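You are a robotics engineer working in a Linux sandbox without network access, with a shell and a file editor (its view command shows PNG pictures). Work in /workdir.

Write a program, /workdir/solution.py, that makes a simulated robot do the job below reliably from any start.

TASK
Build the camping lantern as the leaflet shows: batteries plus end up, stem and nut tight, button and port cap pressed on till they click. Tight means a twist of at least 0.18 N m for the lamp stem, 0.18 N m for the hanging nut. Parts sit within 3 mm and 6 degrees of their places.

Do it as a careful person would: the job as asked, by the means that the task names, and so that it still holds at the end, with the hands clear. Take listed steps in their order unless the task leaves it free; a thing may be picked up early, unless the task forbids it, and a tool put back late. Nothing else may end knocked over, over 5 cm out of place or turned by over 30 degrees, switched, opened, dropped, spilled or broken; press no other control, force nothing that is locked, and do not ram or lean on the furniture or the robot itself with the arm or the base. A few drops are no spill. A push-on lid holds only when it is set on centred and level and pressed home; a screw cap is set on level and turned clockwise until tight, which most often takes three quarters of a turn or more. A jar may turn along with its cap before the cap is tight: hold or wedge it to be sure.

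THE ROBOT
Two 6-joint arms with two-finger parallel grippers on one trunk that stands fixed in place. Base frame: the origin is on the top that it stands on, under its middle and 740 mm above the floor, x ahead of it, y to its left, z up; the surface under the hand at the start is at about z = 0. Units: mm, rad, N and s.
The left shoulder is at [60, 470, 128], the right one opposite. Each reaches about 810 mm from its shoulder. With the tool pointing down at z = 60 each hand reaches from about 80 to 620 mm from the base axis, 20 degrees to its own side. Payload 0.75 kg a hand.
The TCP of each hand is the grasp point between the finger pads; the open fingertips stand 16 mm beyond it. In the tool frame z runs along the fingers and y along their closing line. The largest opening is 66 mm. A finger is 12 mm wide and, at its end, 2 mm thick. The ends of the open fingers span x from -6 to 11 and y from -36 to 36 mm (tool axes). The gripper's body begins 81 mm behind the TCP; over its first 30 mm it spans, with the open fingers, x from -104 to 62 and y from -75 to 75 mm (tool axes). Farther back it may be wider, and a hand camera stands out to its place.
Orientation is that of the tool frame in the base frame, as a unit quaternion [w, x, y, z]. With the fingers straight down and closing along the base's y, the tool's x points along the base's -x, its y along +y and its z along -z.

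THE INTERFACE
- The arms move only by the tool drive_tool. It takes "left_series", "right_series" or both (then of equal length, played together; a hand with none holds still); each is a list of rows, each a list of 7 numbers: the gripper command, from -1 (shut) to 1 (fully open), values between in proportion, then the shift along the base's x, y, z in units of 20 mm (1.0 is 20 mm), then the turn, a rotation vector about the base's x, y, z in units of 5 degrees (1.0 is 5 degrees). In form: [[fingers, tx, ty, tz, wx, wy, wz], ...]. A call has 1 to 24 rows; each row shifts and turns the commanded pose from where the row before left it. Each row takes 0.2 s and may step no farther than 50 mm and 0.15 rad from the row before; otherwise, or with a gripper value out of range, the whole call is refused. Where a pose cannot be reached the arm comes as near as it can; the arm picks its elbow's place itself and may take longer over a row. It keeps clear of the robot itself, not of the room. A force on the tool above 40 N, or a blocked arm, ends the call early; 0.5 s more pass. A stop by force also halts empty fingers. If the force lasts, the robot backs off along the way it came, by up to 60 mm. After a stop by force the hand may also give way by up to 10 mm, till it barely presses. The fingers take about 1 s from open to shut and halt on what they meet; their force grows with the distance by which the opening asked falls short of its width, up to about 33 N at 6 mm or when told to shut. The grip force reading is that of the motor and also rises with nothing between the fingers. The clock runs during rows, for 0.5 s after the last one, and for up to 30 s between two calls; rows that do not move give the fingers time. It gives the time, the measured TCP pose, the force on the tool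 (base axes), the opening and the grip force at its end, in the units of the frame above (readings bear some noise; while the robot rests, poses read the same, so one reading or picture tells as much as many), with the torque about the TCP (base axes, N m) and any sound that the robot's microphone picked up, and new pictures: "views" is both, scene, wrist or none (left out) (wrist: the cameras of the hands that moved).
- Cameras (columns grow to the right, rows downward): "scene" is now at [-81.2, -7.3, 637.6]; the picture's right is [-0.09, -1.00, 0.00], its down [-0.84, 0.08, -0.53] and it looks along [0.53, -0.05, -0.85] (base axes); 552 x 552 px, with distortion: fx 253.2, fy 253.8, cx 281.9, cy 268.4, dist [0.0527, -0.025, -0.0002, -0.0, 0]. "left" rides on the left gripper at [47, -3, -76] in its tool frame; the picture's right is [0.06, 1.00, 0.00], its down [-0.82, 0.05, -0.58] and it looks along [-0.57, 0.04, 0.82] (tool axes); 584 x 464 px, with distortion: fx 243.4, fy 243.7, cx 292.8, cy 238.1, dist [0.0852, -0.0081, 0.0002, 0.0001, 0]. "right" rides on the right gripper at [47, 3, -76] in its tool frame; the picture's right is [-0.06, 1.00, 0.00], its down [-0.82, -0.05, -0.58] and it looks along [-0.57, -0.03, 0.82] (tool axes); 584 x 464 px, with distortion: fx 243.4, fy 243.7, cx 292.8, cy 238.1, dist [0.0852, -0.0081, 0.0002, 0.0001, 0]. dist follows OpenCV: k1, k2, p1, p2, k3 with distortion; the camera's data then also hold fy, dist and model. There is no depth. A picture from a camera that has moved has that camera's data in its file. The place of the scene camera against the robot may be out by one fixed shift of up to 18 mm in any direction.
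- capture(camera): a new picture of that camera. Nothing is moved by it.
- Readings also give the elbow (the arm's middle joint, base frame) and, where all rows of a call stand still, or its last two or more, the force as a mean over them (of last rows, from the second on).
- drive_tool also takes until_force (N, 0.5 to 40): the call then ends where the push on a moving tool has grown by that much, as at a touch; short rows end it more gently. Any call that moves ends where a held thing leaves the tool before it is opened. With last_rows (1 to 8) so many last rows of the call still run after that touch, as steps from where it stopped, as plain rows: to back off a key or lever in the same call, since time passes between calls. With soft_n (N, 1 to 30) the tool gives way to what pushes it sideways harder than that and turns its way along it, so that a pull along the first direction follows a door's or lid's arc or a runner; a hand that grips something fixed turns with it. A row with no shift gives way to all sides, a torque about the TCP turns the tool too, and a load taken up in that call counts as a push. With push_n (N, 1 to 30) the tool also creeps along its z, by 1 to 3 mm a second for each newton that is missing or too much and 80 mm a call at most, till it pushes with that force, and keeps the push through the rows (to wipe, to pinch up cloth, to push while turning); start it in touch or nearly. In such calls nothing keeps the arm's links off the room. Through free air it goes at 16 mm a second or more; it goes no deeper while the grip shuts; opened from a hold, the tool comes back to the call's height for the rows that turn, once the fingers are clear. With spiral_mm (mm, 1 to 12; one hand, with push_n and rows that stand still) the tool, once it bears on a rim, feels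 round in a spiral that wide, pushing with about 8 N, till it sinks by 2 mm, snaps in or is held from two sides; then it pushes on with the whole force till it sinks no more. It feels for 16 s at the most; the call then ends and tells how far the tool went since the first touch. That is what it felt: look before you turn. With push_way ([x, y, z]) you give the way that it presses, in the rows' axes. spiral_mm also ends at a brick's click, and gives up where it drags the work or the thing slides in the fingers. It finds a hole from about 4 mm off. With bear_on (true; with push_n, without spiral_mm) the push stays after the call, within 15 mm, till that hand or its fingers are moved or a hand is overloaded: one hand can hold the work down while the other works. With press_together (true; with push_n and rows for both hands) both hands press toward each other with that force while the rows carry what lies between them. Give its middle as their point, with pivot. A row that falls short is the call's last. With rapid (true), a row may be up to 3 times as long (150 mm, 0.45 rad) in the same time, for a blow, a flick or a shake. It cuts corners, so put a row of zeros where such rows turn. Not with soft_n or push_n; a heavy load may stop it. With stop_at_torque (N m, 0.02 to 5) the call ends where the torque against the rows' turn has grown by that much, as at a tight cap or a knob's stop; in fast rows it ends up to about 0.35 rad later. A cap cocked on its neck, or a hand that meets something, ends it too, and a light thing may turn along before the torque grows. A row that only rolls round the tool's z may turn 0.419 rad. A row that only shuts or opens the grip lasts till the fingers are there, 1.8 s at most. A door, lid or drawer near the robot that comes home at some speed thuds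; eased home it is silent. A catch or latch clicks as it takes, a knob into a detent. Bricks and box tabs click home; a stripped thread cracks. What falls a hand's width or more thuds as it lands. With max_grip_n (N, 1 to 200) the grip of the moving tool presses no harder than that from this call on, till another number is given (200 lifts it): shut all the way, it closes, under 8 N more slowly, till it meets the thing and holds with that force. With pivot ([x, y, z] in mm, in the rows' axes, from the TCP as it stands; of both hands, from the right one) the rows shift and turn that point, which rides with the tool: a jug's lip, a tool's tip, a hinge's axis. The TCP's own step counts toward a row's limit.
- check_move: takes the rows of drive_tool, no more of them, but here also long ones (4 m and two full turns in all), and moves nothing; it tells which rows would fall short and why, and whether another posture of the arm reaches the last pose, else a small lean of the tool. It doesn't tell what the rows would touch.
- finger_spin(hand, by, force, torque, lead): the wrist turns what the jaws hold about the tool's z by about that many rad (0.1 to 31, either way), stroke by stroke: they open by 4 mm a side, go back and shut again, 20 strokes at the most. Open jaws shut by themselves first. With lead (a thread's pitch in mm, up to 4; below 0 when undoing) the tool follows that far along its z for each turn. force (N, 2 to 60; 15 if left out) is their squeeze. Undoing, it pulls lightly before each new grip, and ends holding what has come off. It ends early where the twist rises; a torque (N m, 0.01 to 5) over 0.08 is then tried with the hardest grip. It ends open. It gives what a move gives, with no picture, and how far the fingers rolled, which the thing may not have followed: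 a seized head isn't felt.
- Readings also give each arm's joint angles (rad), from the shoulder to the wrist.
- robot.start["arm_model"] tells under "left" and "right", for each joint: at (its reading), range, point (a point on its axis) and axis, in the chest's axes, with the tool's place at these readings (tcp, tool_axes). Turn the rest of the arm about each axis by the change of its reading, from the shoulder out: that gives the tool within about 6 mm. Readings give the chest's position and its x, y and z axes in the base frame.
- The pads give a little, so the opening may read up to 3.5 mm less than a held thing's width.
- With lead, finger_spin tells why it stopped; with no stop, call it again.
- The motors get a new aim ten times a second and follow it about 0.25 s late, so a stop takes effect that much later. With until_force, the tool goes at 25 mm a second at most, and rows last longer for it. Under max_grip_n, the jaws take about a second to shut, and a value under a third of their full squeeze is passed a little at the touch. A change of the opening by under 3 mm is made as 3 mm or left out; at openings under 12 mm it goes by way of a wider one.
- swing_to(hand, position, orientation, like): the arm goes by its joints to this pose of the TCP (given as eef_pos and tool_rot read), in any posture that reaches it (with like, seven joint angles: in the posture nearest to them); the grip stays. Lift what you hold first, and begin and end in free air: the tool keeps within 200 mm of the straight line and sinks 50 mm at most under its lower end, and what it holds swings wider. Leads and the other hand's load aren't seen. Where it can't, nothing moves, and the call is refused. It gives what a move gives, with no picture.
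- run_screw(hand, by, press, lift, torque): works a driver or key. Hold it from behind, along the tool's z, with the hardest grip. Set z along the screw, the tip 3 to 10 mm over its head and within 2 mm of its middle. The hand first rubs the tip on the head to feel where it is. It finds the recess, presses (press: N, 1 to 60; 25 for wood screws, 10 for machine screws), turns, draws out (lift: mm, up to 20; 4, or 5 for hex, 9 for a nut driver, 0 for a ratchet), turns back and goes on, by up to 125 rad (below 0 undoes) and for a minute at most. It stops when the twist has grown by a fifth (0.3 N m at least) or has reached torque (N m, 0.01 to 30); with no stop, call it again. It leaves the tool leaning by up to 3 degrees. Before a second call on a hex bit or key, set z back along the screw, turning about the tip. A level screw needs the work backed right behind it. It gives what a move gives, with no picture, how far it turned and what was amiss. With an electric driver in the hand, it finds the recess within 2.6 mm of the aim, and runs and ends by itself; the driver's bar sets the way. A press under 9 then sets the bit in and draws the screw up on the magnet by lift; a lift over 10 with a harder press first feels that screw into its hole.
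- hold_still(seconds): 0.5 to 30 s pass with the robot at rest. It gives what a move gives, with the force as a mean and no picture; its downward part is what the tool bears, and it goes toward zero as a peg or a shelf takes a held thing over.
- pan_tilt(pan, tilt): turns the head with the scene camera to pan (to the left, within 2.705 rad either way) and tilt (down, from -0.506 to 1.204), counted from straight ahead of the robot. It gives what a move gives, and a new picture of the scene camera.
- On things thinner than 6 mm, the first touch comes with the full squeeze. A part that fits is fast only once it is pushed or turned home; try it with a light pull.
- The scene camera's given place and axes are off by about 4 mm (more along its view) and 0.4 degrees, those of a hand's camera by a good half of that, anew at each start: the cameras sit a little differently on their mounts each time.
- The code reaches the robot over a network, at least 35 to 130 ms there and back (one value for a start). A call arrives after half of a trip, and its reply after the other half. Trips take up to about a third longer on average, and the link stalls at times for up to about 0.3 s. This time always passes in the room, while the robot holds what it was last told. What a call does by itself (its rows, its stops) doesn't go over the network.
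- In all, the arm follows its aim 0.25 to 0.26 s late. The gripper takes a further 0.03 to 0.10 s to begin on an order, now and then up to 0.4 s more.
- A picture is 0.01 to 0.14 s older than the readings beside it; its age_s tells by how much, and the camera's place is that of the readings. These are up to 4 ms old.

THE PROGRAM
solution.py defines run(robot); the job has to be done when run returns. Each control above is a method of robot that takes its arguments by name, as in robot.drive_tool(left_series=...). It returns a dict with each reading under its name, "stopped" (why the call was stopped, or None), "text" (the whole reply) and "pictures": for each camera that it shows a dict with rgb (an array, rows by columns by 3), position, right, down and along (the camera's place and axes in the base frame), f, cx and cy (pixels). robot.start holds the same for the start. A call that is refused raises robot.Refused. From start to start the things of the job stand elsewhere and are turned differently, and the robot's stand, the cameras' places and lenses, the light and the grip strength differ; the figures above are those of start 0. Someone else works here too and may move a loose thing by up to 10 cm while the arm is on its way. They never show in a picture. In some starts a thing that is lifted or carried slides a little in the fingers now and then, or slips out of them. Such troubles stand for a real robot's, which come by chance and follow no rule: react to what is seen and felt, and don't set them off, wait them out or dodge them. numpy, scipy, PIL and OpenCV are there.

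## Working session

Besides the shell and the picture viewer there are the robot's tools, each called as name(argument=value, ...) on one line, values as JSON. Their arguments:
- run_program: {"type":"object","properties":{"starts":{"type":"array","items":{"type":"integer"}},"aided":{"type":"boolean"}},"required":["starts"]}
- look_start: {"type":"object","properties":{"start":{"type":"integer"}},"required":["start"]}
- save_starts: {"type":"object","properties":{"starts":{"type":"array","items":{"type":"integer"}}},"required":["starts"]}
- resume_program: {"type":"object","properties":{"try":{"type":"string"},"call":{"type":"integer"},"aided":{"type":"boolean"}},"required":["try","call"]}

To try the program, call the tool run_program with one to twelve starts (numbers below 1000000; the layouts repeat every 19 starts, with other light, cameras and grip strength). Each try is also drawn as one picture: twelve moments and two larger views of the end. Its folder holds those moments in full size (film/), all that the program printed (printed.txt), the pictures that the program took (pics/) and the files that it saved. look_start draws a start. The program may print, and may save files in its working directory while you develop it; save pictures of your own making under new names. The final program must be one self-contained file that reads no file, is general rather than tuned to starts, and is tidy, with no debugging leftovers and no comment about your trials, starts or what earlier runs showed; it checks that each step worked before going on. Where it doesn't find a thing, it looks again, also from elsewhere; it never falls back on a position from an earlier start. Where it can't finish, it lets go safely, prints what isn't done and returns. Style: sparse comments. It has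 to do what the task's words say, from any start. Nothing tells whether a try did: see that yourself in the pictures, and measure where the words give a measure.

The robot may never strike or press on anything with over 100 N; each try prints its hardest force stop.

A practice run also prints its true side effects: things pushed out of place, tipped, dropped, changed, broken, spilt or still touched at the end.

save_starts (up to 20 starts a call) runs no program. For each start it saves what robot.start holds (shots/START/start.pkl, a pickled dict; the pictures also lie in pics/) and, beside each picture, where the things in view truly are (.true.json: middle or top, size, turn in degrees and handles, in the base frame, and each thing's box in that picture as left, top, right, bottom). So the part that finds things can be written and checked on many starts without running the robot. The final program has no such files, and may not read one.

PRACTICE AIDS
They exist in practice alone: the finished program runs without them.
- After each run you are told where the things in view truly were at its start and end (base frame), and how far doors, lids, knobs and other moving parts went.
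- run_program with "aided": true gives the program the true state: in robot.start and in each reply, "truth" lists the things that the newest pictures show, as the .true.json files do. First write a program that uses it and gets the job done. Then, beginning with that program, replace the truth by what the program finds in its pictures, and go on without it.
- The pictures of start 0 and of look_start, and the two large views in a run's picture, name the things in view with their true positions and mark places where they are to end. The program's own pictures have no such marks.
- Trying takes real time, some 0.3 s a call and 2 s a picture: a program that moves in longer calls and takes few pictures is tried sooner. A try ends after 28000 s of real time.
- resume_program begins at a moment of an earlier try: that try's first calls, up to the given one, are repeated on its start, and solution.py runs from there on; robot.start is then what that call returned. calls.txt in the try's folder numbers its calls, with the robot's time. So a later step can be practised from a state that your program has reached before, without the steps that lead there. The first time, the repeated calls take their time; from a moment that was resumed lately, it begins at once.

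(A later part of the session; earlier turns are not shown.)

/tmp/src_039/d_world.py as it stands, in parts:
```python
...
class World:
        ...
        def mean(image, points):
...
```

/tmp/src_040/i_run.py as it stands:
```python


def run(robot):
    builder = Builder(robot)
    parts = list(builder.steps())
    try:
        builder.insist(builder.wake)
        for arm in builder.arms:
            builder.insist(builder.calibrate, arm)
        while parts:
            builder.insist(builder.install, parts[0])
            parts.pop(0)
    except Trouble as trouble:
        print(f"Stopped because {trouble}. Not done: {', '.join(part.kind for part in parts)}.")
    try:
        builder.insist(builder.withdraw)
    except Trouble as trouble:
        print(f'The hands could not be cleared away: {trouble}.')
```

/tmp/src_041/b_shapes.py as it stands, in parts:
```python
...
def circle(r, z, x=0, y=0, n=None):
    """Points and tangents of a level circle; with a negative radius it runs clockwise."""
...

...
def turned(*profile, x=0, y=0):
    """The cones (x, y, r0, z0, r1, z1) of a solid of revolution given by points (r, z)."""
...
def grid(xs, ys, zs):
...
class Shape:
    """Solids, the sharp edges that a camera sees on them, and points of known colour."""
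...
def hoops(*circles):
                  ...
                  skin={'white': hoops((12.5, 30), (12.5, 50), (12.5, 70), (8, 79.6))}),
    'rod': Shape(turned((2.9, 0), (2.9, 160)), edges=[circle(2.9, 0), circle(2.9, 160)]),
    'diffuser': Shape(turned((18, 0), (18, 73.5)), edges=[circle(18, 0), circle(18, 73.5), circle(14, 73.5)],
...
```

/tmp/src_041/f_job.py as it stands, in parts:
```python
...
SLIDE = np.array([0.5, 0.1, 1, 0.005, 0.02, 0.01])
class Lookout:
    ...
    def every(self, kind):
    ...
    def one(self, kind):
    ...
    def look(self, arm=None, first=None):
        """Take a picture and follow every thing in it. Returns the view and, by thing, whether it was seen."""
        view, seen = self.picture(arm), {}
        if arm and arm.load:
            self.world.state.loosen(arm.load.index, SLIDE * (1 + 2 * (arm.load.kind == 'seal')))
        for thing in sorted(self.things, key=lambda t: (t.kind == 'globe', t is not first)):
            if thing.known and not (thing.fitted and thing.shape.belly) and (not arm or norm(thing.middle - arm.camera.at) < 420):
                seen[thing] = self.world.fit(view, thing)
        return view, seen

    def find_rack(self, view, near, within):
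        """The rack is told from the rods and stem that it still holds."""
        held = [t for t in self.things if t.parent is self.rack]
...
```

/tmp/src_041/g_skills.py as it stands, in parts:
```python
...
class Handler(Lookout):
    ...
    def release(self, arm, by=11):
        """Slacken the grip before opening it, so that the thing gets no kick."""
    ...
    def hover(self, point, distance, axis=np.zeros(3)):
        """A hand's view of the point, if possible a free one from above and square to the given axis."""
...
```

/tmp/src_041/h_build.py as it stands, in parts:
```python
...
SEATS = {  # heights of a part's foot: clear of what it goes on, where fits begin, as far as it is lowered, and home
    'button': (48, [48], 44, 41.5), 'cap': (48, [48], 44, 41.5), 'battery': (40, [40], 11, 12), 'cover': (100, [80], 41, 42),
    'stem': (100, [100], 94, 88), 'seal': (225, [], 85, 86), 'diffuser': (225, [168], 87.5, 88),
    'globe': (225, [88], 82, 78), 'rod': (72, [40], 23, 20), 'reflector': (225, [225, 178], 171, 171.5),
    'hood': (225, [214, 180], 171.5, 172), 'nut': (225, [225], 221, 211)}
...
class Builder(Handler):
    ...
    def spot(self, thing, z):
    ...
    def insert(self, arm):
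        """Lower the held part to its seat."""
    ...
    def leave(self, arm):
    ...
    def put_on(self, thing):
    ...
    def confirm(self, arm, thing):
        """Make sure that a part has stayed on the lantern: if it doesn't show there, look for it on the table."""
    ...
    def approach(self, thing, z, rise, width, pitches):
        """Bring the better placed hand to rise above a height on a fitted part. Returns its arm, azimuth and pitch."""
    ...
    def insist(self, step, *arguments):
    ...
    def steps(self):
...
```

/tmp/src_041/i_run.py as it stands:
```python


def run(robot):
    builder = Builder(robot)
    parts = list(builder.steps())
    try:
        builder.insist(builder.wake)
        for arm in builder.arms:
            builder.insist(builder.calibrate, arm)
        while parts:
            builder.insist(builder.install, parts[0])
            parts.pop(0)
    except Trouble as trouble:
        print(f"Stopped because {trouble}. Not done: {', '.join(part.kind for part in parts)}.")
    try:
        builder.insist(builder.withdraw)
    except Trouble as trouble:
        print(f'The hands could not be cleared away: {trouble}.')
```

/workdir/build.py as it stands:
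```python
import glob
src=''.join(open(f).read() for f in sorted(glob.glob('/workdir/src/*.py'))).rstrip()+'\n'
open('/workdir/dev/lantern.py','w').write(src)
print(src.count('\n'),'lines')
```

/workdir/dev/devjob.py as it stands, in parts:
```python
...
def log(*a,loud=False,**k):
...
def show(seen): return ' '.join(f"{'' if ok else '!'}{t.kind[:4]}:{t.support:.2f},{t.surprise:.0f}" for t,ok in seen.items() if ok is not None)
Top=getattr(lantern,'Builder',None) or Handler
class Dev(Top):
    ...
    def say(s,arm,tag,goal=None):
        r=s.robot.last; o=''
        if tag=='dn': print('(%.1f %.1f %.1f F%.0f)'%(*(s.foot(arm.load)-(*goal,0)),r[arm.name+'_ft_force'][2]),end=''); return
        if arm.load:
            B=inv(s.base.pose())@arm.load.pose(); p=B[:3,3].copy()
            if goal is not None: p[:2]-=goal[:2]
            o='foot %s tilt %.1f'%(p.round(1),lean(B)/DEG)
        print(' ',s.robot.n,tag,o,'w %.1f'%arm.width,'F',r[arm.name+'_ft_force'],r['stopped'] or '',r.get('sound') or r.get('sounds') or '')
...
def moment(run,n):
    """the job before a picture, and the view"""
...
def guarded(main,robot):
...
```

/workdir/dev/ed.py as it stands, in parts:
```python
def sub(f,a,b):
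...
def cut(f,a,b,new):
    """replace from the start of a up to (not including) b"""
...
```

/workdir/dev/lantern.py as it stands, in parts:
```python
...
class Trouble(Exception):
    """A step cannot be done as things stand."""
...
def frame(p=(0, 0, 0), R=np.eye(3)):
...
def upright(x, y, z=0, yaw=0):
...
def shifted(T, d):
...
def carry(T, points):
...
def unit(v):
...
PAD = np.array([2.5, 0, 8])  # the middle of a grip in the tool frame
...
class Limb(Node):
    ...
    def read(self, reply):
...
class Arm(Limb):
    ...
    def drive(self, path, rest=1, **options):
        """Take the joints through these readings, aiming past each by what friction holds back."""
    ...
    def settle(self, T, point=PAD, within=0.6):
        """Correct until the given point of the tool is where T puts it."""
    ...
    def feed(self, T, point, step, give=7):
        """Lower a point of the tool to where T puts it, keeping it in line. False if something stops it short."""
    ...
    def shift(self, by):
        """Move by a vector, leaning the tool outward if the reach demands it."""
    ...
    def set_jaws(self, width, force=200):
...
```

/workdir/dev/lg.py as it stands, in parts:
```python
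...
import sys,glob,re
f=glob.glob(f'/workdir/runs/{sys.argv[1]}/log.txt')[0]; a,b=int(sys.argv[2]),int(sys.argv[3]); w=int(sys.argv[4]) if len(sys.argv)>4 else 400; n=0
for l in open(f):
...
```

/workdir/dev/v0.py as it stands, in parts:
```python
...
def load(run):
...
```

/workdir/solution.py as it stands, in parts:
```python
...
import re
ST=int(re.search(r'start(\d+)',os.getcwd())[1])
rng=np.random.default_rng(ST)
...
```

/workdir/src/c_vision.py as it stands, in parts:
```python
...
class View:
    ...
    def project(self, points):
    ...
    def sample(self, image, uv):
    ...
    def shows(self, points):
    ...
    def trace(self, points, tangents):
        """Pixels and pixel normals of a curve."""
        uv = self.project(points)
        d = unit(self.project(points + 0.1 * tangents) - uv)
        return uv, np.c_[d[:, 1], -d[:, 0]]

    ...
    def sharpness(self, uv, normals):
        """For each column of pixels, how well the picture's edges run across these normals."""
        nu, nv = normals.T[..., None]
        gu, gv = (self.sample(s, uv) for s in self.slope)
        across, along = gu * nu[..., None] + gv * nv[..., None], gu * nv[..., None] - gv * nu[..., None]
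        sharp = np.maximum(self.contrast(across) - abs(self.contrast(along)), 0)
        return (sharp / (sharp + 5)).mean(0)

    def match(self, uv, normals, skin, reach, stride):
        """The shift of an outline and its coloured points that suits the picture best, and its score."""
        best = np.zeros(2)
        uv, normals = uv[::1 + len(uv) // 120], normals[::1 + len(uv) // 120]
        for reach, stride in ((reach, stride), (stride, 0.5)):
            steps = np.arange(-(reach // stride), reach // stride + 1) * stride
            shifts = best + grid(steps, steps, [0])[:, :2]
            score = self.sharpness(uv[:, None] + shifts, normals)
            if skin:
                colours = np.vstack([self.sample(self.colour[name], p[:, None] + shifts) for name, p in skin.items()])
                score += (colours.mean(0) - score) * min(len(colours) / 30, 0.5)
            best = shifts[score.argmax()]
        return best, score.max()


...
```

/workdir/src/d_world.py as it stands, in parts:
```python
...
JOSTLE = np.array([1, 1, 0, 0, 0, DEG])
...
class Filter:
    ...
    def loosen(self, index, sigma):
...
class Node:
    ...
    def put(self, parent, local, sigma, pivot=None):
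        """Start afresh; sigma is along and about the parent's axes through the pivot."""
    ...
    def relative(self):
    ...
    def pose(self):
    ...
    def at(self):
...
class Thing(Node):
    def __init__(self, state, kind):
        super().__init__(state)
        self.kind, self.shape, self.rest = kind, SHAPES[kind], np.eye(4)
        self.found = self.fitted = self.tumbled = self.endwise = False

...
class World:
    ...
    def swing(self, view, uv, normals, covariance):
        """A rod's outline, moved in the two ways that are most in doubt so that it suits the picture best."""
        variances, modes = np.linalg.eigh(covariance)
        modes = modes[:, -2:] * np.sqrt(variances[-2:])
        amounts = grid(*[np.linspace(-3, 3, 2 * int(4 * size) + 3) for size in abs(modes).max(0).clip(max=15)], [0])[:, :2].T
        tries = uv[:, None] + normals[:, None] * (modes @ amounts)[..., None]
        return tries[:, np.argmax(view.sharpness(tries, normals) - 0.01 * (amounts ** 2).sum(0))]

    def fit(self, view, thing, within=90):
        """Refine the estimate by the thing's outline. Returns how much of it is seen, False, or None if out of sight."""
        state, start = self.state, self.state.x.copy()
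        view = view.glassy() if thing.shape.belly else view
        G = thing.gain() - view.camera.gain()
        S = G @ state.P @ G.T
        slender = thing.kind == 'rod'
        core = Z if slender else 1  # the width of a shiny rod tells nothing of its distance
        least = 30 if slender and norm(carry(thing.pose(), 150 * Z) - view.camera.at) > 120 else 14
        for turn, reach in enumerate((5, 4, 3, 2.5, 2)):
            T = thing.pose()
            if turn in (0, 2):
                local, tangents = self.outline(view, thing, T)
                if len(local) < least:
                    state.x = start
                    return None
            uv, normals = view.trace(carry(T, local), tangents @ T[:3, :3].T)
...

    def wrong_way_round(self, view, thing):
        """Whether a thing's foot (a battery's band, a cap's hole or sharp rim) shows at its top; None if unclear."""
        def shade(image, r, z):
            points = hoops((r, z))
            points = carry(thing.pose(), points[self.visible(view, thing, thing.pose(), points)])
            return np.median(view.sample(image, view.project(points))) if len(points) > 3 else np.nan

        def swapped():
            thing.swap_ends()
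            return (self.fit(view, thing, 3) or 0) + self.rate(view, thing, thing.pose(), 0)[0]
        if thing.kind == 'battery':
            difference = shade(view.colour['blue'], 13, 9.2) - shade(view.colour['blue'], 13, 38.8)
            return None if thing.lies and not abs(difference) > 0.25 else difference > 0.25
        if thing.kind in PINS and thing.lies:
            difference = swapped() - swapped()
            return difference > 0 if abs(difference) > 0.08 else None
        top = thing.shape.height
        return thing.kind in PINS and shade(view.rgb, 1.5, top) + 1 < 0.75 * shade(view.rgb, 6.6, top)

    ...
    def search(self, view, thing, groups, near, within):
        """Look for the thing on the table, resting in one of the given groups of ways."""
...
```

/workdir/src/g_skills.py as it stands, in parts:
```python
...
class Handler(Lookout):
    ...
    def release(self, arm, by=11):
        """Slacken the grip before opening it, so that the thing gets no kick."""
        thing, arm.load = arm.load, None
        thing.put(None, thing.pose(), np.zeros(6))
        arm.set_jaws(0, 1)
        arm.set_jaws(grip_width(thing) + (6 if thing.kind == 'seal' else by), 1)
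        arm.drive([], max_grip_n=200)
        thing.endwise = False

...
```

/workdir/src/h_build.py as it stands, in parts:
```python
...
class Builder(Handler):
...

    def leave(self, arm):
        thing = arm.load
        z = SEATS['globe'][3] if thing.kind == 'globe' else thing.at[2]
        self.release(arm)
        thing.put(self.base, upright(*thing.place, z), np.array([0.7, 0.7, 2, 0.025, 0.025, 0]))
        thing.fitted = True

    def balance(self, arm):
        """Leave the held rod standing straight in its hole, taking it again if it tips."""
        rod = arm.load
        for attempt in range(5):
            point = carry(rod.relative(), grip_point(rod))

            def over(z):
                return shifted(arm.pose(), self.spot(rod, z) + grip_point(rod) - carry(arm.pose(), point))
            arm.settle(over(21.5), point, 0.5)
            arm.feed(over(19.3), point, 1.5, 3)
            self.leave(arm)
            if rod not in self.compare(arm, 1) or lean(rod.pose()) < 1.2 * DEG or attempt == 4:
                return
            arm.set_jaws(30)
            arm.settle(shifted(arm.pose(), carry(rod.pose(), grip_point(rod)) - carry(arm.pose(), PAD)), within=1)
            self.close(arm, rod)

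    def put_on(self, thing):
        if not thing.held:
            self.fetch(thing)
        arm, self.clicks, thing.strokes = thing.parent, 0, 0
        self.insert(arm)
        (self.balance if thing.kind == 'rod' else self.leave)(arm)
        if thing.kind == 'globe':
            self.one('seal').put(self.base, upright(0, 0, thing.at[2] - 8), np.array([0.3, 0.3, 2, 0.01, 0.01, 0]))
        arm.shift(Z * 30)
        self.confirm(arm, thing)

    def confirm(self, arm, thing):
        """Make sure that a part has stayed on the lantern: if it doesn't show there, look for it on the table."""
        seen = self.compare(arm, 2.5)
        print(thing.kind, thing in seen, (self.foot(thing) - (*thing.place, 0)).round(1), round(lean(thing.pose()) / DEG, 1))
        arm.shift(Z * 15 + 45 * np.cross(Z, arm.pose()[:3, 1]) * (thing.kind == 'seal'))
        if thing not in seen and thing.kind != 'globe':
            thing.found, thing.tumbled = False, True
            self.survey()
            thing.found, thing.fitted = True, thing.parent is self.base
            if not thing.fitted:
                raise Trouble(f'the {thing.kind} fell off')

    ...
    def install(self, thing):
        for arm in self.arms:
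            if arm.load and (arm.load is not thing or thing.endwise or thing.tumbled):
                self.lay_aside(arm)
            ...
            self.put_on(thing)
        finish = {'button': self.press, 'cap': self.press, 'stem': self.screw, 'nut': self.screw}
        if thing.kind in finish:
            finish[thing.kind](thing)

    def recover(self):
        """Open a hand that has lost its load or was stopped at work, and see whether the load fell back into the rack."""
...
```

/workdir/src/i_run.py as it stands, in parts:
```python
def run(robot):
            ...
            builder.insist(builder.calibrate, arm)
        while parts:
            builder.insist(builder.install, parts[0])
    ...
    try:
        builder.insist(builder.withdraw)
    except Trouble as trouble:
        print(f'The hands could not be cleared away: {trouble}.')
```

```bash
cd /workdir/dev; cat > e_.py <<'E'
from ed import *
sub('b_shapes.py',"'rod': Shape(turned((2.9, 0), (2.9, 160)), edges=[circle(2.9, 0), circle(2.9, 160)]),",
 "'rod': Shape(turned((1.8, 0), (2.9, 1.2), (2.9, 158.8), (1.8, 160)), edges=[circle(2.9, 1.2), circle(2.9, 158.8)]),")
sub('c_vision.py',"return uv, np.c_[d[:, 1], -d[:, 0]]","return uv, d[..., ::-1] * (1, -1)")
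cut('c_vision.py',"        nu, nv = normals.T[..., None]","        sharp = np.max","""        nu, nv = normals[..., :1], normals[..., 1:]
        gu, gv = (self.sample(s, uv) for s in self.slope)
        across, along = gu * nu + gv * nv, gu * nv - gv * nu
""")
sub('c_vision.py',"self.sharpness(uv[:, None] + shifts, normals)","self.sharpness(uv[:, None] + shifts, normals[:, None])")
sub('c_vision.py',"    def match(self,","""    def rod_end(self, tops, foot):
        \"\"\"For each of these places, how well it shows the grey end of a rod that rises from foot, and the sides below.\"\"\"
        axes, (rim, tangents) = unit(tops - foot), circle(2.95, -1.2, n=16)
        side = 2.95 * unit(np.cross(axes, tops - self.camera.at))
        sides = np.array([tops + sign * side - depth * axes for sign in (-1, 1) for depth in range(3, 36, 4)])
        grey = self.sample(self.colour['grey'], self.project(tops + hoops((2.3, -0.5), (1, 0))[:, None])).mean(0)
        return self.sharpness(*self.trace(tops + rim[:, None], tangents[:, None])) + grey / 2, self.sharpness(*self.trace(sides, axes))

    def match(self,""")
sub('d_world.py',"view.sharpness(tries, normals)","view.sharpness(tries, normals[:, None])")
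sub('d_world.py',"least = 30 if slender and norm(carry(thing.pose(), 150 * Z) - view.camera.at) > 120 else 14","least = 30 if slender and thing.held and view.camera.parent is not thing.parent else 14")
sub('d_world.py',"    def wrong_way_round(","""    def slide(self, view, rod):
        \"\"\"Follow a held rod that has slid along itself, which only its end shows.\"\"\"
        shifts = np.arange(-22, 8, 0.5)
        score = view.rod_end(carry(rod.pose(), (160 + shifts[:, None]) * Z), rod.at)[0]
        if rod.relative()[0, 2] > -0.05 and score.max() > max(0.6, score[abs(shifts) < 2.5].max() + 0.2):
            rod.local = rod.local @ frame(Z * shifts[score.argmax()])

    def wrong_way_round(""")
cut('f_job.py',"            self.world.state.loosen(arm.load.index, SLIDE","        return view, seen","""            self.world.state.loosen(arm.load.index, SLIDE * (1 + 2 * (arm.load.kind == 'seal')))
            if arm.load.kind == 'rod' and not arm.load.lies:
                self.world.slide(view, arm.load)
        for thing in sorted(self.things, key=lambda t: (t.kind == 'globe', t is not first)):
            unsure = thing.fitted and thing.kind in ('globe', 'rod')
            if thing.known and not unsure and (not arm or norm(thing.middle - arm.camera.at) < 420):
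                seen[thing] = self.world.fit(view, thing)
""")
cut('h_build.py',"    def balance(","    def put_on(",'''    def sway(self, view, rod):
        """How far the top of a rod in its hole is from plumb; None if it does not show."""
        offsets = grid(*[np.arange(-11.2, 11.3, 0.4)] * 2, [0])
        score = sum(view.rod_end(self.spot(rod, 180) + offsets, self.spot(rod, 30))) * (norm(offsets, axis=1) < 11.5)
        rod.score = score.max()
        return offsets[score.argmax()] if score.max() > 1.25 else None

    def sight(self, arm, rod):
        """The sway of the rod between an arm's fingers."""
        self.world.state.loosen(self.base.index, 0.5 * JOSTLE)
        return self.sway(self.look(arm, self.base)[0], rod)

    def centre(self, arm, rod):
        """Hold a rod lightly, bring it plumb and let go."""
        arm.set_jaws(0, 1.5)
        arm.feed(shifted(arm.pose(), -3 * Z), PAD, 2, 3)
        for _ in range(3):
            sway = self.sight(arm, rod)
            if sway is None or norm(sway) < 0.7:
                break
            arm.settle(shifted(arm.pose(), -0.9 * sway - 0.7 * Z), within=0.35)
        arm.set_jaws(36)

    def balance(self, arm, rod):
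        """Take a rod again till it stays upright: its hole has so much play that it may tip."""
        misses = 0
        for leeway in np.arange(1.5, 5, 0.3).clip(2.7):
            sway = self.sight(arm, rod)
            if sway is not None and norm(sway) < leeway:
                return
            if sway is not None:
                arm.settle(shifted(arm.pose(), self.spot(rod, 168) + 0.9 * sway - carry(arm.pose(), PAD)), within=1)
                self.centre(arm, rod)
            elif (misses := misses + 1) < 3:
                arm.shift(Z * 12)
            else:
                rod.found, rod.fitted, rod.done, rod.tumbled = False, False, False, True
                raise Trouble('the rod is not in its hole')

    def steady(self, _):
        """Once all rods stand, check them from above and straighten any that has tipped since."""
        for _ in range(4 * all(rod.fitted for rod in self.every('rod'))):
            self.world.state.loosen(self.base.index, JOSTLE)
            view = self.hover(self.base.at + 180 * Z, 180, self.base.pose()[:3, 0])
            sways = {rod: view and self.sway(view, rod) for rod in self.every('rod')}
            print('sways', *[(s is not None and s[:2], round(r.score, 2)) for r, s in sways.items()])
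            rod = next((rod for rod, sway in sways.items() if sway is not None and norm(sway) > 4), None)
            if not rod:
                return
            arm = self.approach(rod, 168, 45, 36, (10, 20, 30, 40))[0]
            arm.shift(-25 * Z)
            self.balance(arm, rod)
            arm.shift(Z * 45)

''')
cut('h_build.py',"    def leave(","    def sway(",'''    def leave(self, arm):
        thing = arm.load
        z = SEATS[thing.kind][3] if thing.kind in ('globe', 'rod') else thing.at[2]
        thing.put(self.base, upright(*thing.place, z), np.array([0.7, 0.7, 2, 0.025, 0.025, 0]))
        thing.fitted = True
        if thing.kind == 'globe':
            self.one('seal').put(self.base, upright(0, 0, z - 8), np.array([0.3, 0.3, 2, 0.01, 0.01, 0]))
        if thing.kind == 'rod':
            arm.load = None
            self.centre(arm, thing)
            self.balance(arm, thing)
            arm.shift(Z * 45)
        else:
            self.release(arm)
            arm.shift(Z * 30)
            self.confirm(arm, thing)

''')
cut('h_build.py',"        (self.balance if thing.kind","    def confirm(","        self.leave(arm)\n\n")
sub('g_skills.py',"""        thing.put(None, thing.pose(), np.zeros(6))
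        arm.set_jaws(0, 1)""","""        if thing.held:
            thing.put(None, thing.pose(), np.zeros(6))
        arm.set_jaws(0, 1)""")
sub('h_build.py',"'stem': self.screw, 'nut': self.screw}","'stem': self.screw, 'rod': self.steady, 'nut': self.screw}")
sub('h_build.py',"            finish[thing.kind](thing)\n","            finish[thing.kind](thing)\n        thing.done = True\n")
sub('d_world.py',"self.found = self.fitted = self.tumbled","self.found = self.fitted = self.done = self.tumbled")
cut('i_run.py',"        while parts:","    try:\n        builder.insist(builder.withdraw)","""        for part in parts:
            for _ in range(3):
                for due in [p for p in parts[:parts.index(part) + 1] if not p.done]:
                    builder.insist(builder.install, due)
    except Trouble as trouble:
        print(f'Stopped because {trouble}.')
    if left := [part.kind for part in parts if not part.done]:
        print(f"Not done: {', '.join(left)}.")
""")
E
python e_.py; cd ..; python build.py; grep -n "slender" src/h_build.py
```

```text
2063 lines
86:        slender = thing.kind == 'rod'  # it turns in the fingers if its foot is rubbed about
105:            if slender and doubt > 0.47:
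114:            if thing.at[2] > fit - 2.5 and not slender:
135:        for harder in (force + 3, 26) if fits and not lower(low, 8, force) and not slender else ():
143:        if slender:
145:        if fits and (thing.at[2] > low + 5 or slender and norm(self.foot(thing)[:2] - thing.place) > 9):
```

```bash
cd /workdir/dev; cat > e_.py <<'E'
from ed import *
cut('i_run.py',"        for part in parts:","    except Trouble","""        for _ in range(len(parts) + 5):
            if left := [part for part in parts if not part.done]:
                builder.insist(builder.install, left[0])
""")
sub('h_build.py',"""    def centre(self, arm, rod):""","""    def centre(self, arm, rod, sink=0):""")
sub('h_build.py',"shifted(arm.pose(), -3 * Z), PAD, 2, 3","shifted(arm.pose(), -sink * Z), PAD, 2, 3")
sub('h_build.py',"self.centre(arm, thing)","self.centre(arm, thing, 4.5)")
E
python e_.py; cd ..; python build.py
cat > dev/sol_rod.py <<'E'
import sys; sys.path.insert(0,'/workdir/dev')
from devjob import *
import re
ST=int(re.search(r'start(\d+)',os.getcwd())[1])
rng=np.random.default_rng(ST)
def true(j,rod):
    tr=j.robot.last.get('truth') or []; p=j.spot(rod,100)
    r=[x for x in tr if 'rod' in x['name'] and norm(np.array(x['centre'])-p)<25]
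    return r and (r[0]['centre'],r[0]['tilt'],r[0]['yaw'])
def centre(j,arm,rod,sink=0):
    force,style=float(rng.choice([1,2.5])),rng.choice(['slow','direct','cage'])
    rec=dict(force=force,style=style,n=j.robot.n,rod=j.every('rod').index(rod),seq=[],sways=[],sink=sink)
    def note(tag): rec['seq'].append((tag,j.robot.n,j.robot.last['t'],arm.reading.copy(),arm.width,j.robot.last[arm.name+'_ft_force'],true(j,rod)))
    arm.set_jaws(0,force)
    arm.feed(shifted(arm.pose(),-sink*Z),PAD,2,3)
    for k in range(4):
        sway=j.sight(arm,rod); rec['sways'].append((sway,rod.score))
        if sway is None or norm(sway)<.7 or k==3: break
        arm.settle(shifted(arm.pose(),-.9*sway-.7*Z),within=.35)
    note('held'); rec['R']=arm.pose()[:3,:3]
    if style=='slow': arm.opening=20; arm.drive([],rest=6); note('open')
    if style=='cage': arm.opening=8.5; arm.drive([],rest=5); note('open')
    arm.set_jaws(36); note('wide')
    rec['after']=j.sight(arm,rod),rod.score; arm.drive([]); note('end')
    with open('exp.pkl','ab') as f: pickle.dump(rec,f)
    return rec['after'][0]
Dev.centre=centre
def balance(j,arm,rod):
    sway=j.sight(arm,rod)
    for k in range(3):
        if sway is None: break
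        arm.settle(shifted(arm.pose(),j.spot(rod,168)+.9*sway+rng.normal(0,1.5,3)*(1,1,0)-carry(arm.pose(),PAD)),within=1)
        sway=j.centre(arm,rod)
    Top.balance(j,arm,rod)
Dev.balance=balance
def main(j):
    parts=[p for p in j.steps() if p.kind=='rod']
    j.insist(j.wake)
    for a in j.arms: j.insist(j.calibrate,a)
    for p in parts: j.insist(j.install,p)
    j.insist(j.withdraw); log('END',j.robot.n,loud=True)
def run(robot): guarded(main,robot)
E
cp dev/sol_rod.py solution.py; cd dev; cat > /tmp/x6.py <<'E'
import sys; sys.path.insert(0,'/workdir/dev')
from devjob import *
import re,time
for run,n in (('041_start35',939),('041_start72',998),('041_start50',875),('041_start50',752)):
    j,arm=moment(run,n); a=arm.load.relative()[:3,3]; t0=time.time(); s=j.look(arm,arm.load)[1][arm.load]; print(run,a,arm.load.relative()[:3,3],s,time.time()-t0)
for d in sorted(glob.glob('/workdir/runs/041*')):
    run=d.split('/')[-1]; t=open(d+'/log.txt').read(); o=[]
    for m in re.finditer(r'\d+ release (\w) \n\s*(\d+) look \w[^\n]*\n\s*(\d+) look',t):
        j,arm=moment(run,int(m[2])); rods=[r for r in j.every('rod') if r.fitted and norm(carry(r.pose(),Z*150)-arm.at)<25]
        if not rods or not arm: continue
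        s=j.sight(arm,rods[0]); o.append('%s#%d:%s/%.2f'%(m[2],j.every('rod').index(rods[0]),s is not None and '%.1f'%norm(s),rods[0].score))
    print(run[9:],*o)
E
python /tmp/x6.py
```

```text
2062 lines
041_start35 [ 28.7   -0.35 152.98] [ 31.44  -0.71 152.51] 0.5455211 0.06783533096313477
041_start72 [ 28.35   0.57 151.92] [ 28.38   0.56 151.96] False 0.0857996940612793
041_start50 [ 28.68  -0.04 152.96] [ 28.66  -0.53 153.78] 0.5370038 0.06899738311767578
041_start50 [ 28.18   0.14 153.11] [ 26.83  -0.02 152.58] 0.7619425 0.08725404739379883
35 770#0:1.6/1.69 826#1:1.6/1.84 880#2:8.2/1.76 896#2:8.0/1.85 917#2:0.4/1.88 1050#3:False/0.67
38 892#0:0.9/1.94 948#1:6.0/1.97 963#1:0.6/2.00 1017#2:6.6/1.74 1033#2:1.3/1.89 1096#3:5.7/1.96 1108#3:5.1/2.07 1125#3:8.2/1.64 1139#3:0.8/2.09
41 888#0:2.2/1.96 913#0:4.3/1.83 972#1:8.7/1.71 992#1:0.4/1.59 1056#2:0.9/1.78 1124#3:7.0/1.59 1142#3:6.8/1.62 1158#3:7.9/1.38 1173#3:4.8/1.65 1189#3:6.4/1.61
43 848#0:1.1/1.91 904#1:0.9/1.76 956#2:0.6/1.85 1023#3:7.4/1.61 1043#3:8.6/1.66 1062#3:4.6/1.78 1081#3:0.4/1.78
47 798#0:7.5/1.81 818#0:5.7/1.76 835#0:1.6/1.85 886#1:0.8/1.73 942#2:4.8/1.86 962#2:7.7/1.66 979#2:6.9/1.90 997#2:7.9/1.81 1059#3:9.4/1.56 1076#3:0.4/1.71
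50 794#0:0.8/1.99 853#1:0.9/1.96 906#2:7.7/1.98 919#2:1.1/1.92 972#3:7.7/1.81
51 832#0:8.2/1.89 848#0:4.1/1.81 864#0:8.1/1.87 884#0:6.8/1.95 903#0:5.4/1.86 967#1:4.5/1.87 1026#2:0.6/2.07 1075#3:6.5/1.69 1090#3:4.0/1.94 1106#3:7.4/1.88 1124#3:0.9/1.87
56 784#0:6.7/1.77 802#0:8.4/1.92 816#0:2.5/1.92 874#1:2.8/1.82 933#2:0.6/1.83 998#3:0.9/1.89
58 816#0:1.3/1.88 874#1:1.3/1.89 930#2:7.9/1.72 947#2:7.8/1.80 963#2:5.3/1.78 980#2:5.6/1.62 1000#2:8.5/1.79 1061#3:11.4/1.37
59 863#0:5.2/1.70 921#1:6.1/1.60 941#1:1.3/1.75 1000#2:0.0/1.91 1056#3:5.3/1.37 1074#3:0.9/1.46
72 896#0:7.1/1.74 917#0:0.9/1.82 976#1:0.8/1.94 1517#2:3.9/1.58 1534#2:False/1.22 1551#2:8.9/1.49 1611#3:0.9/1.78
74 855#0:False/1.25 871#0:4.8/1.88 927#1:4.0/1.80 946#1:6.9/1.83 965#1:5.1/1.68 985#1:1.6/1.75 1038#2:7.4/1.82 1053#2:5.1/1.85 1070#2:0.0/1.89 1128#3:False/0.77 1145#3:6.7/1.72 1162#3:6.8/1.42
```

```bash
cd /workdir; sed -i 's/rod.relative()\[0, 2\] > -0.05/rod.relative()[0, 2] < 0.05/' src/d_world.py; python build.py; cd dev; python /tmp/x6.py | head -4
```

```text
2062 lines
041_start35 [ 28.7   -0.35 152.98] [ 34.26  -0.78 169.12] 0.7422456 0.06477880477905273
041_start72 [ 28.35   0.57 151.92] [ 34.27  -1.28 167.99] 0.6897651 0.08214974403381348
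041_start50 [ 28.68  -0.04 152.96] [ 28.47  -0.49 156.91] 0.6178428 0.0675663948059082
041_start50 [ 28.18   0.14 153.11] [ 26.83  -0.02 152.58] 0.7619425 0.08301949501037598
```

run_program(starts=[58,50,51,74,59,41], aided=true)

```text
start 58: the program ran to its end; ended at 873 s after 575 calls; force stops 0; side effects: none; picture: runs/043_start58/film.png
truly, at the start (base frame, mm): lantern base middle [188.0, -11.0, 50.0], turned -43.0 degrees; large battery middle [328.0, -215.0, 25.0], turned -156.0 degrees; guard rod middle [320.0, 348.0, 88.0], turned -80.0 degrees; large battery middle [122.0, 197.0, 25.0], turned 13.0 degrees; guard rod middle [362.0, 356.0, 88.0], turned -80.0 degrees; large battery middle [290.0, 272.0, 25.0], turned -177.0 degrees; guard rod middle [405.0, 364.0, 88.0], turned -80.0 degrees; large battery middle [348.0, 287.0, 25.0], turned -30.0 degrees; guard rod middle [447.0, 372.0, 88.0], turned -80.0 degrees; battery cover middle [393.0, 185.0, 23.0], turned -19.0 degrees; diffuser tube middle [106.0, 257.0, 37.0], turned 58.0 degrees; globe seal middle [443.0, -160.0, 4.0], turned 2.0 degrees; lantern globe middle [572.0, -185.0, 50.0], turned -9.0 degrees; reflector disc middle [372.0, -8.0, 12.0], turned -151.0 degrees; lantern hood middle [597.0, -352.0, 20.0], turned 158.0 degrees; lamp stem middle [502.0, 382.0, 76.0], turned -80.0 degrees
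truly, at the end (base frame, mm): lantern base middle [188.0, -11.0, 50.0], turned -43.0 degrees; large battery middle [328.0, -215.0, 25.0], turned -156.0 degrees; guard rod middle [203.0, -51.0, 100.0], turned -118.0 degrees; large battery middle [122.0, 197.0, 25.0], turned 13.0 degrees; guard rod middle [147.0, 1.0, 100.0], turned -148.0 degrees; large battery middle [290.0, 272.0, 25.0], turned -177.0 degrees; guard rod middle [199.0, 58.0, 100.0], turned -149.0 degrees; large battery middle [348.0, 287.0, 25.0], turned -30.0 degrees; guard rod middle [255.0, 6.0, 100.0], turned -146.0 degrees; battery cover middle [393.0, 185.0, 23.0], turned -19.0 degrees; diffuser tube middle [106.0, 257.0, 37.0], turned 58.0 degrees; globe seal middle [443.0, -160.0, 4.0], turned 2.0 degrees; lantern globe middle [572.0, -185.0, 50.0], turned -9.0 degrees; reflector disc middle [372.0, -8.0, 12.0], turned -151.0 degrees; lantern hood middle [597.0, -352.0, 20.0], turned 158.0 degrees; lamp stem middle [502.0, 382.0, 76.0], turned -80.0 degrees
END 575
MARK 575

start 50: the program ran to its end; ended at 867 s after 588 calls; force stops 0; side effects: none; picture: runs/043_start50/film.png
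truly, at the start (base frame, mm): lantern base middle [304.0, 72.0, 50.0], turned -94.0 degrees; large battery middle [300.0, 296.0, 25.0], turned 168.0 degrees; guard rod middle [262.0, 421.0, 88.0], turned -94.0 degrees; large battery middle [362.0, 504.0, 25.0], turned 140.0 degrees; guard rod middle [305.0, 418.0, 88.0], turned -94.0 degrees; large battery middle [213.0, 551.0, 25.0], turned 15.0 degrees; guard rod middle [348.0, 415.0, 88.0], turned -94.0 degrees; large battery middle [142.0, 216.0, 25.0], turned -42.0 degrees; guard rod middle [391.0, 412.0, 88.0], turned -94.0 degrees; battery cover middle [417.0, 246.0, 23.0], turned -95.0 degrees; diffuser tube middle [425.0, 339.0, 37.0], turned 37.0 degrees; globe seal middle [104.0, -50.0, 4.0], turned 115.0 degrees; lantern globe middle [435.0, -148.0, 50.0], turned -84.0 degrees; reflector disc middle [300.0, -85.0, 12.0], turned -177.0 degrees; lantern hood middle [360.0, -291.0, 20.0], turned 105.0 degrees; lamp stem middle [447.0, 409.0, 76.0], turned -94.0 degrees
truly, at the end (base frame, mm): lantern base middle [232.0, 44.0, 50.0], turned -99.0 degrees; large battery middle [300.0, 296.0, 25.0], turned 168.0 degrees; guard rod middle [207.0, 8.0, 100.0], turned -145.0 degrees; large battery middle [362.0, 504.0, 25.0], turned 140.0 degrees; guard rod middle [219.0, 84.0, 100.0], turned -143.0 degrees; large battery middle [213.0, 551.0, 25.0], turned 15.0 degrees; guard rod middle [295.0, 73.0, 100.0], turned -126.0 degrees; large battery middle [142.0, 216.0, 25.0], turned -42.0 degrees; guard rod middle [284.0, -3.0, 100.0], turned -144.0 degrees; battery cover middle [417.0, 246.0, 23.0], turned -95.0 degrees; diffuser tube middle [425.0, 339.0, 37.0], turned 37.0 degrees; globe seal middle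 [104.0, -50.0, 4.0], turned 115.0 degrees; lantern globe middle [435.0, -148.0, 50.0], turned -84.0 degrees; reflector disc middle [300.0, -85.0, 12.0], turned -177.0 degrees; lantern hood middle [360.0, -291.0, 20.0], turned 105.0 degrees; lamp stem middle [446.0, 409.0, 76.0], turned -94.0 degrees
48 move base [247.  38.  -0.]
END 588
MARK 588

start 51: the program ran to its end; ended at 1124 s after 734 calls; force stops 0; side effects: none; picture: runs/043_start51/film.png
truly, at the start (base frame, mm): lantern base middle [411.0, 9.0, 50.0], turned -175.0 degrees; large battery middle [199.0, 99.0, 25.0], turned 117.0 degrees; guard rod middle [275.0, 296.0, 88.0], turned -86.0 degrees; large battery middle [291.0, 440.0, 25.0], turned 150.0 degrees; guard rod middle [318.0, 299.0, 88.0], turned -86.0 degrees; large battery middle [240.0, 230.0, 25.0], turned 170.0 degrees; guard rod middle [361.0, 302.0, 88.0], turned -86.0 degrees; large battery middle [294.0, 205.0, 25.0], turned -165.0 degrees; guard rod middle [404.0, 305.0, 88.0], turned -86.0 degrees; battery cover middle [432.0, 189.0, 23.0], turned 150.0 degrees; diffuser tube middle [121.0, 299.0, 37.0], turned -3.0 degrees; globe seal middle [288.0, -82.0, 4.0], turned -26.0 degrees; lantern globe middle [496.0, -427.0, 50.0], turned 178.0 degrees; reflector disc middle [400.0, -212.0, 12.0], turned -97.0 degrees; lantern hood middle [277.0, -385.0, 20.0], turned 100.0 degrees; lamp stem middle [460.0, 309.0, 76.0], turned -86.0 degrees
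truly, at the end (base frame, mm): lantern base middle [263.0, 51.0, 50.0], turned 115.0 degrees; large battery middle [171.0, 199.0, 25.0], turned 117.0 degrees; guard rod middle [264.0, 94.0, 100.0], turned -111.0 degrees; large battery middle [291.0, 440.0, 25.0], turned 150.0 degrees; guard rod middle [296.0, 24.0, 100.0], turned -138.0 degrees; large battery middle [240.0, 230.0, 25.0], turned 170.0 degrees; guard rod middle [227.0, -8.0, 100.0], turned -140.0 degrees; large battery middle [294.0, 205.0, 25.0], turned -165.0 degrees; guard rod middle [194.0, 62.0, 100.0], turned -141.0 degrees; battery cover middle [432.0, 189.0, 23.0], turned 150.0 degrees; diffuser tube middle [121.0, 299.0, 37.0], turned -3.0 degrees; globe seal middle [290.0, -161.0, 4.0], turned -29.0 degrees; lantern globe middle [496.0, -427.0, 50.0], turned 178.0 degrees; reflector disc middle [400.0, -212.0, 12.0], turned -97.0 degrees; lantern hood middle [277.0, -385.0, 20.0], turned 100.0 degrees; lamp stem middle [459.0, 309.0, 76.0], turned -86.0 degrees
56 move battery [170. 199.   0.]
88 move seal [ 288. -162.   -0.]
113 move base [245.  43.  -0.]
446 install rod TROUBLE the rod does not go home
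END 734
MARK 734

start 74: the program ran to its end; ended at 990 s after 674 calls; force stops 0; side effects: none; picture: runs/043_start74/film.png
truly, at the start (base frame, mm): lantern base middle [336.0, -120.0, 50.0], turned -90.0 degrees; large battery middle [151.0, 327.0, 25.0], turned -13.0 degrees; guard rod middle [263.0, 248.0, 88.0], turned -92.0 degrees; large battery middle [198.0, 193.0, 25.0], turned 158.0 degrees; guard rod middle [306.0, 246.0, 88.0], turned -92.0 degrees; large battery middle [446.0, 154.0, 25.0], turned -144.0 degrees; guard rod middle [349.0, 245.0, 88.0], turned -92.0 degrees; large battery middle [404.0, 13.0, 25.0], turned 141.0 degrees; guard rod middle [392.0, 243.0, 88.0], turned -92.0 degrees; battery cover middle [305.0, 122.0, 23.0], turned -79.0 degrees; diffuser tube middle [157.0, -36.0, 37.0], turned 56.0 degrees; globe seal middle [170.0, -345.0, 4.0], turned 177.0 degrees; lantern globe middle [407.0, -332.0, 50.0], turned -115.0 degrees; reflector disc middle [273.0, -425.0, 12.0], turned -91.0 degrees; lantern hood middle [581.0, -409.0, 20.0], turned 174.0 degrees; lamp stem middle [448.0, 241.0, 76.0], turned -92.0 degrees
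truly, at the end (base frame, mm): lantern base middle [174.0, -27.0, 50.0], turned -71.0 degrees; large battery middle [151.0, 327.0, 25.0], turned -13.0 degrees; guard rod middle [169.0, -69.0, 100.0], turned -131.0 degrees; large battery middle [198.0, 193.0, 25.0], turned 158.0 degrees; guard rod middle [144.0, 4.0, 100.0], turned -160.0 degrees; large battery middle [446.0, 154.0, 25.0], turned -144.0 degrees; guard rod middle [217.0, 28.0, 100.0], turned -146.0 degrees; large battery middle [404.0, 13.0, 25.0], turned 141.0 degrees; guard rod middle [241.0, -44.0, 100.0], turned -149.0 degrees; battery cover middle [305.0, 122.0, 23.0], turned -79.0 degrees; diffuser tube middle [152.0, -201.0, 37.0], turned 59.0 degrees; globe seal middle [170.0, -345.0, 4.0], turned 177.0 degrees; lantern globe middle [407.0, -332.0, 50.0], turned -115.0 degrees; reflector disc middle [273.0, -425.0, 12.0], turned -91.0 degrees; lantern hood middle [581.0, -409.0, 20.0], turned 174.0 degrees; lamp stem middle [447.0, 242.0, 76.0], turned -92.0 degrees
57 move diffuser [ 151. -199.    0.]
91 move nut [ 211. -217.   16.]
116 move base [192. -17.  -0.]
END 674
MARK 674

start 59: the program ran to its end; ended at 1217 s after 841 calls; force stops 0; side effects: none; picture: runs/043_start59/film.png
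truly, at the start (base frame, mm): lantern base middle [276.0, -69.0, 50.0], turned -94.0 degrees; large battery middle [162.0, 103.0, 25.0], turned 166.0 degrees; guard rod middle [298.0, 291.0, 88.0], turned -94.0 degrees; large battery middle [349.0, 379.0, 25.0], turned -118.0 degrees; guard rod middle [340.0, 288.0, 88.0], turned -94.0 degrees; large battery middle [58.0, 258.0, 25.0], turned 100.0 degrees; guard rod middle [383.0, 285.0, 88.0], turned -94.0 degrees; large battery middle [160.0, 36.0, 25.0], turned -27.0 degrees; guard rod middle [426.0, 283.0, 88.0], turned -94.0 degrees; battery cover middle [360.0, 136.0, 23.0], turned -94.0 degrees; diffuser tube middle [181.0, 322.0, 37.0], turned -18.0 degrees; globe seal middle [109.0, -204.0, 4.0], turned 130.0 degrees; lantern globe middle [380.0, -292.0, 50.0], turned -81.0 degrees; reflector disc middle [223.0, -376.0, 12.0], turned -85.0 degrees; lantern hood middle [379.0, -485.0, 20.0], turned 121.0 degrees; lamp stem middle [482.0, 279.0, 76.0], turned -94.0 degrees
truly, at the end (base frame, mm): lantern base middle [168.0, -18.0, 50.0], turned -84.0 degrees; large battery middle [162.0, 103.0, 25.0], turned 166.0 degrees; guard rod middle [154.0, -59.0, 100.0], turned -130.0 degrees; large battery middle [349.0, 379.0, 25.0], turned -118.0 degrees; guard rod middle [145.0, 17.0, 100.0], turned -144.0 degrees; large battery middle [58.0, 258.0, 25.0], turned 100.0 degrees; guard rod middle [222.0, 26.0, 100.0], turned -145.0 degrees; large battery middle [132.0, 159.0, 25.0], turned -27.0 degrees; guard rod middle [231.0, -50.0, 100.0], turned -144.0 degrees; battery cover middle [360.0, 136.0, 23.0], turned -94.0 degrees; diffuser tube middle [181.0, 322.0, 37.0], turned -18.0 degrees; globe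 seal middle [109.0, -204.0, 4.0], turned 130.0 degrees; lantern globe middle [380.0, -292.0, 50.0], turned -81.0 degrees; reflector disc middle [223.0, -376.0, 12.0], turned -85.0 degrees; lantern hood middle [379.0, -485.0, 20.0], turned 121.0 degrees; lamp stem middle [482.0, 279.0, 76.0], turned -94.0 degrees
61 move battery [131. 160.   0.]
84 move base [184. -16.  -0.]
END 841
MARK 841

start 41: the program ran to its end; ended at 965 s after 654 calls; force stops 0; side effects: none; picture: runs/043_start41/film.png
truly, at the start (base frame, mm): lantern base middle [371.0, -70.0, 50.0], turned -94.0 degrees; large battery middle [205.0, -56.0, 25.0], turned -61.0 degrees; guard rod middle [250.0, 272.0, 88.0], turned -93.0 degrees; large battery middle [197.0, 127.0, 25.0], turned -175.0 degrees; guard rod middle [293.0, 270.0, 88.0], turned -93.0 degrees; large battery middle [261.0, 25.0, 25.0], turned -173.0 degrees; guard rod middle [335.0, 268.0, 88.0], turned -93.0 degrees; large battery middle [505.0, -87.0, 25.0], turned 36.0 degrees; guard rod middle [378.0, 266.0, 88.0], turned -93.0 degrees; battery cover middle [387.0, 123.0, 23.0], turned -80.0 degrees; diffuser tube middle [486.0, 77.0, 37.0], turned -136.0 degrees; globe seal middle [222.0, -167.0, 4.0], turned -97.0 degrees; lantern globe middle [403.0, -266.0, 50.0], turned 154.0 degrees; reflector disc middle [192.0, -359.0, 12.0], turned 95.0 degrees; lantern hood middle [492.0, -513.0, 20.0], turned 85.0 degrees; lamp stem middle [434.0, 263.0, 76.0], turned -93.0 degrees
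truly, at the end (base frame, mm): lantern base middle [188.0, 18.0, 50.0], turned -85.0 degrees; large battery middle [127.0, -186.0, 25.0], turned -60.0 degrees; guard rod middle [172.0, -23.0, 100.0], turned -118.0 degrees; large battery middle [197.0, 127.0, 25.0], turned -175.0 degrees; guard rod middle [167.0, 55.0, 100.0], turned -146.0 degrees; large battery middle [291.0, 172.0, 25.0], turned -174.0 degrees; guard rod middle [243.0, 60.0, 100.0], turned -144.0 degrees; large battery middle [505.0, -87.0, 25.0], turned 36.0 degrees; guard rod middle [249.0, -16.0, 100.0], turned -144.0 degrees; battery cover middle [387.0, 123.0, 23.0], turned -80.0 degrees; diffuser tube middle [486.0, 77.0, 37.0], turned -136.0 degrees; globe seal middle [222.0, -167.0, 4.0], turned -97.0 degrees; lantern globe middle [403.0, -266.0, 50.0], turned 154.0 degrees; reflector disc middle [192.0, -359.0, 12.0], turned 95.0 degrees; lantern hood middle [492.0, -513.0, 20.0], turned 85.0 degrees; lamp stem middle [434.0, 263.0, 76.0], turned -93.0 degrees
60 move battery [ 129. -182.    0.]
92 move battery [291. 179.   0.]
118 move base [208.  25.  -0.]
END 654
MARK 654
```

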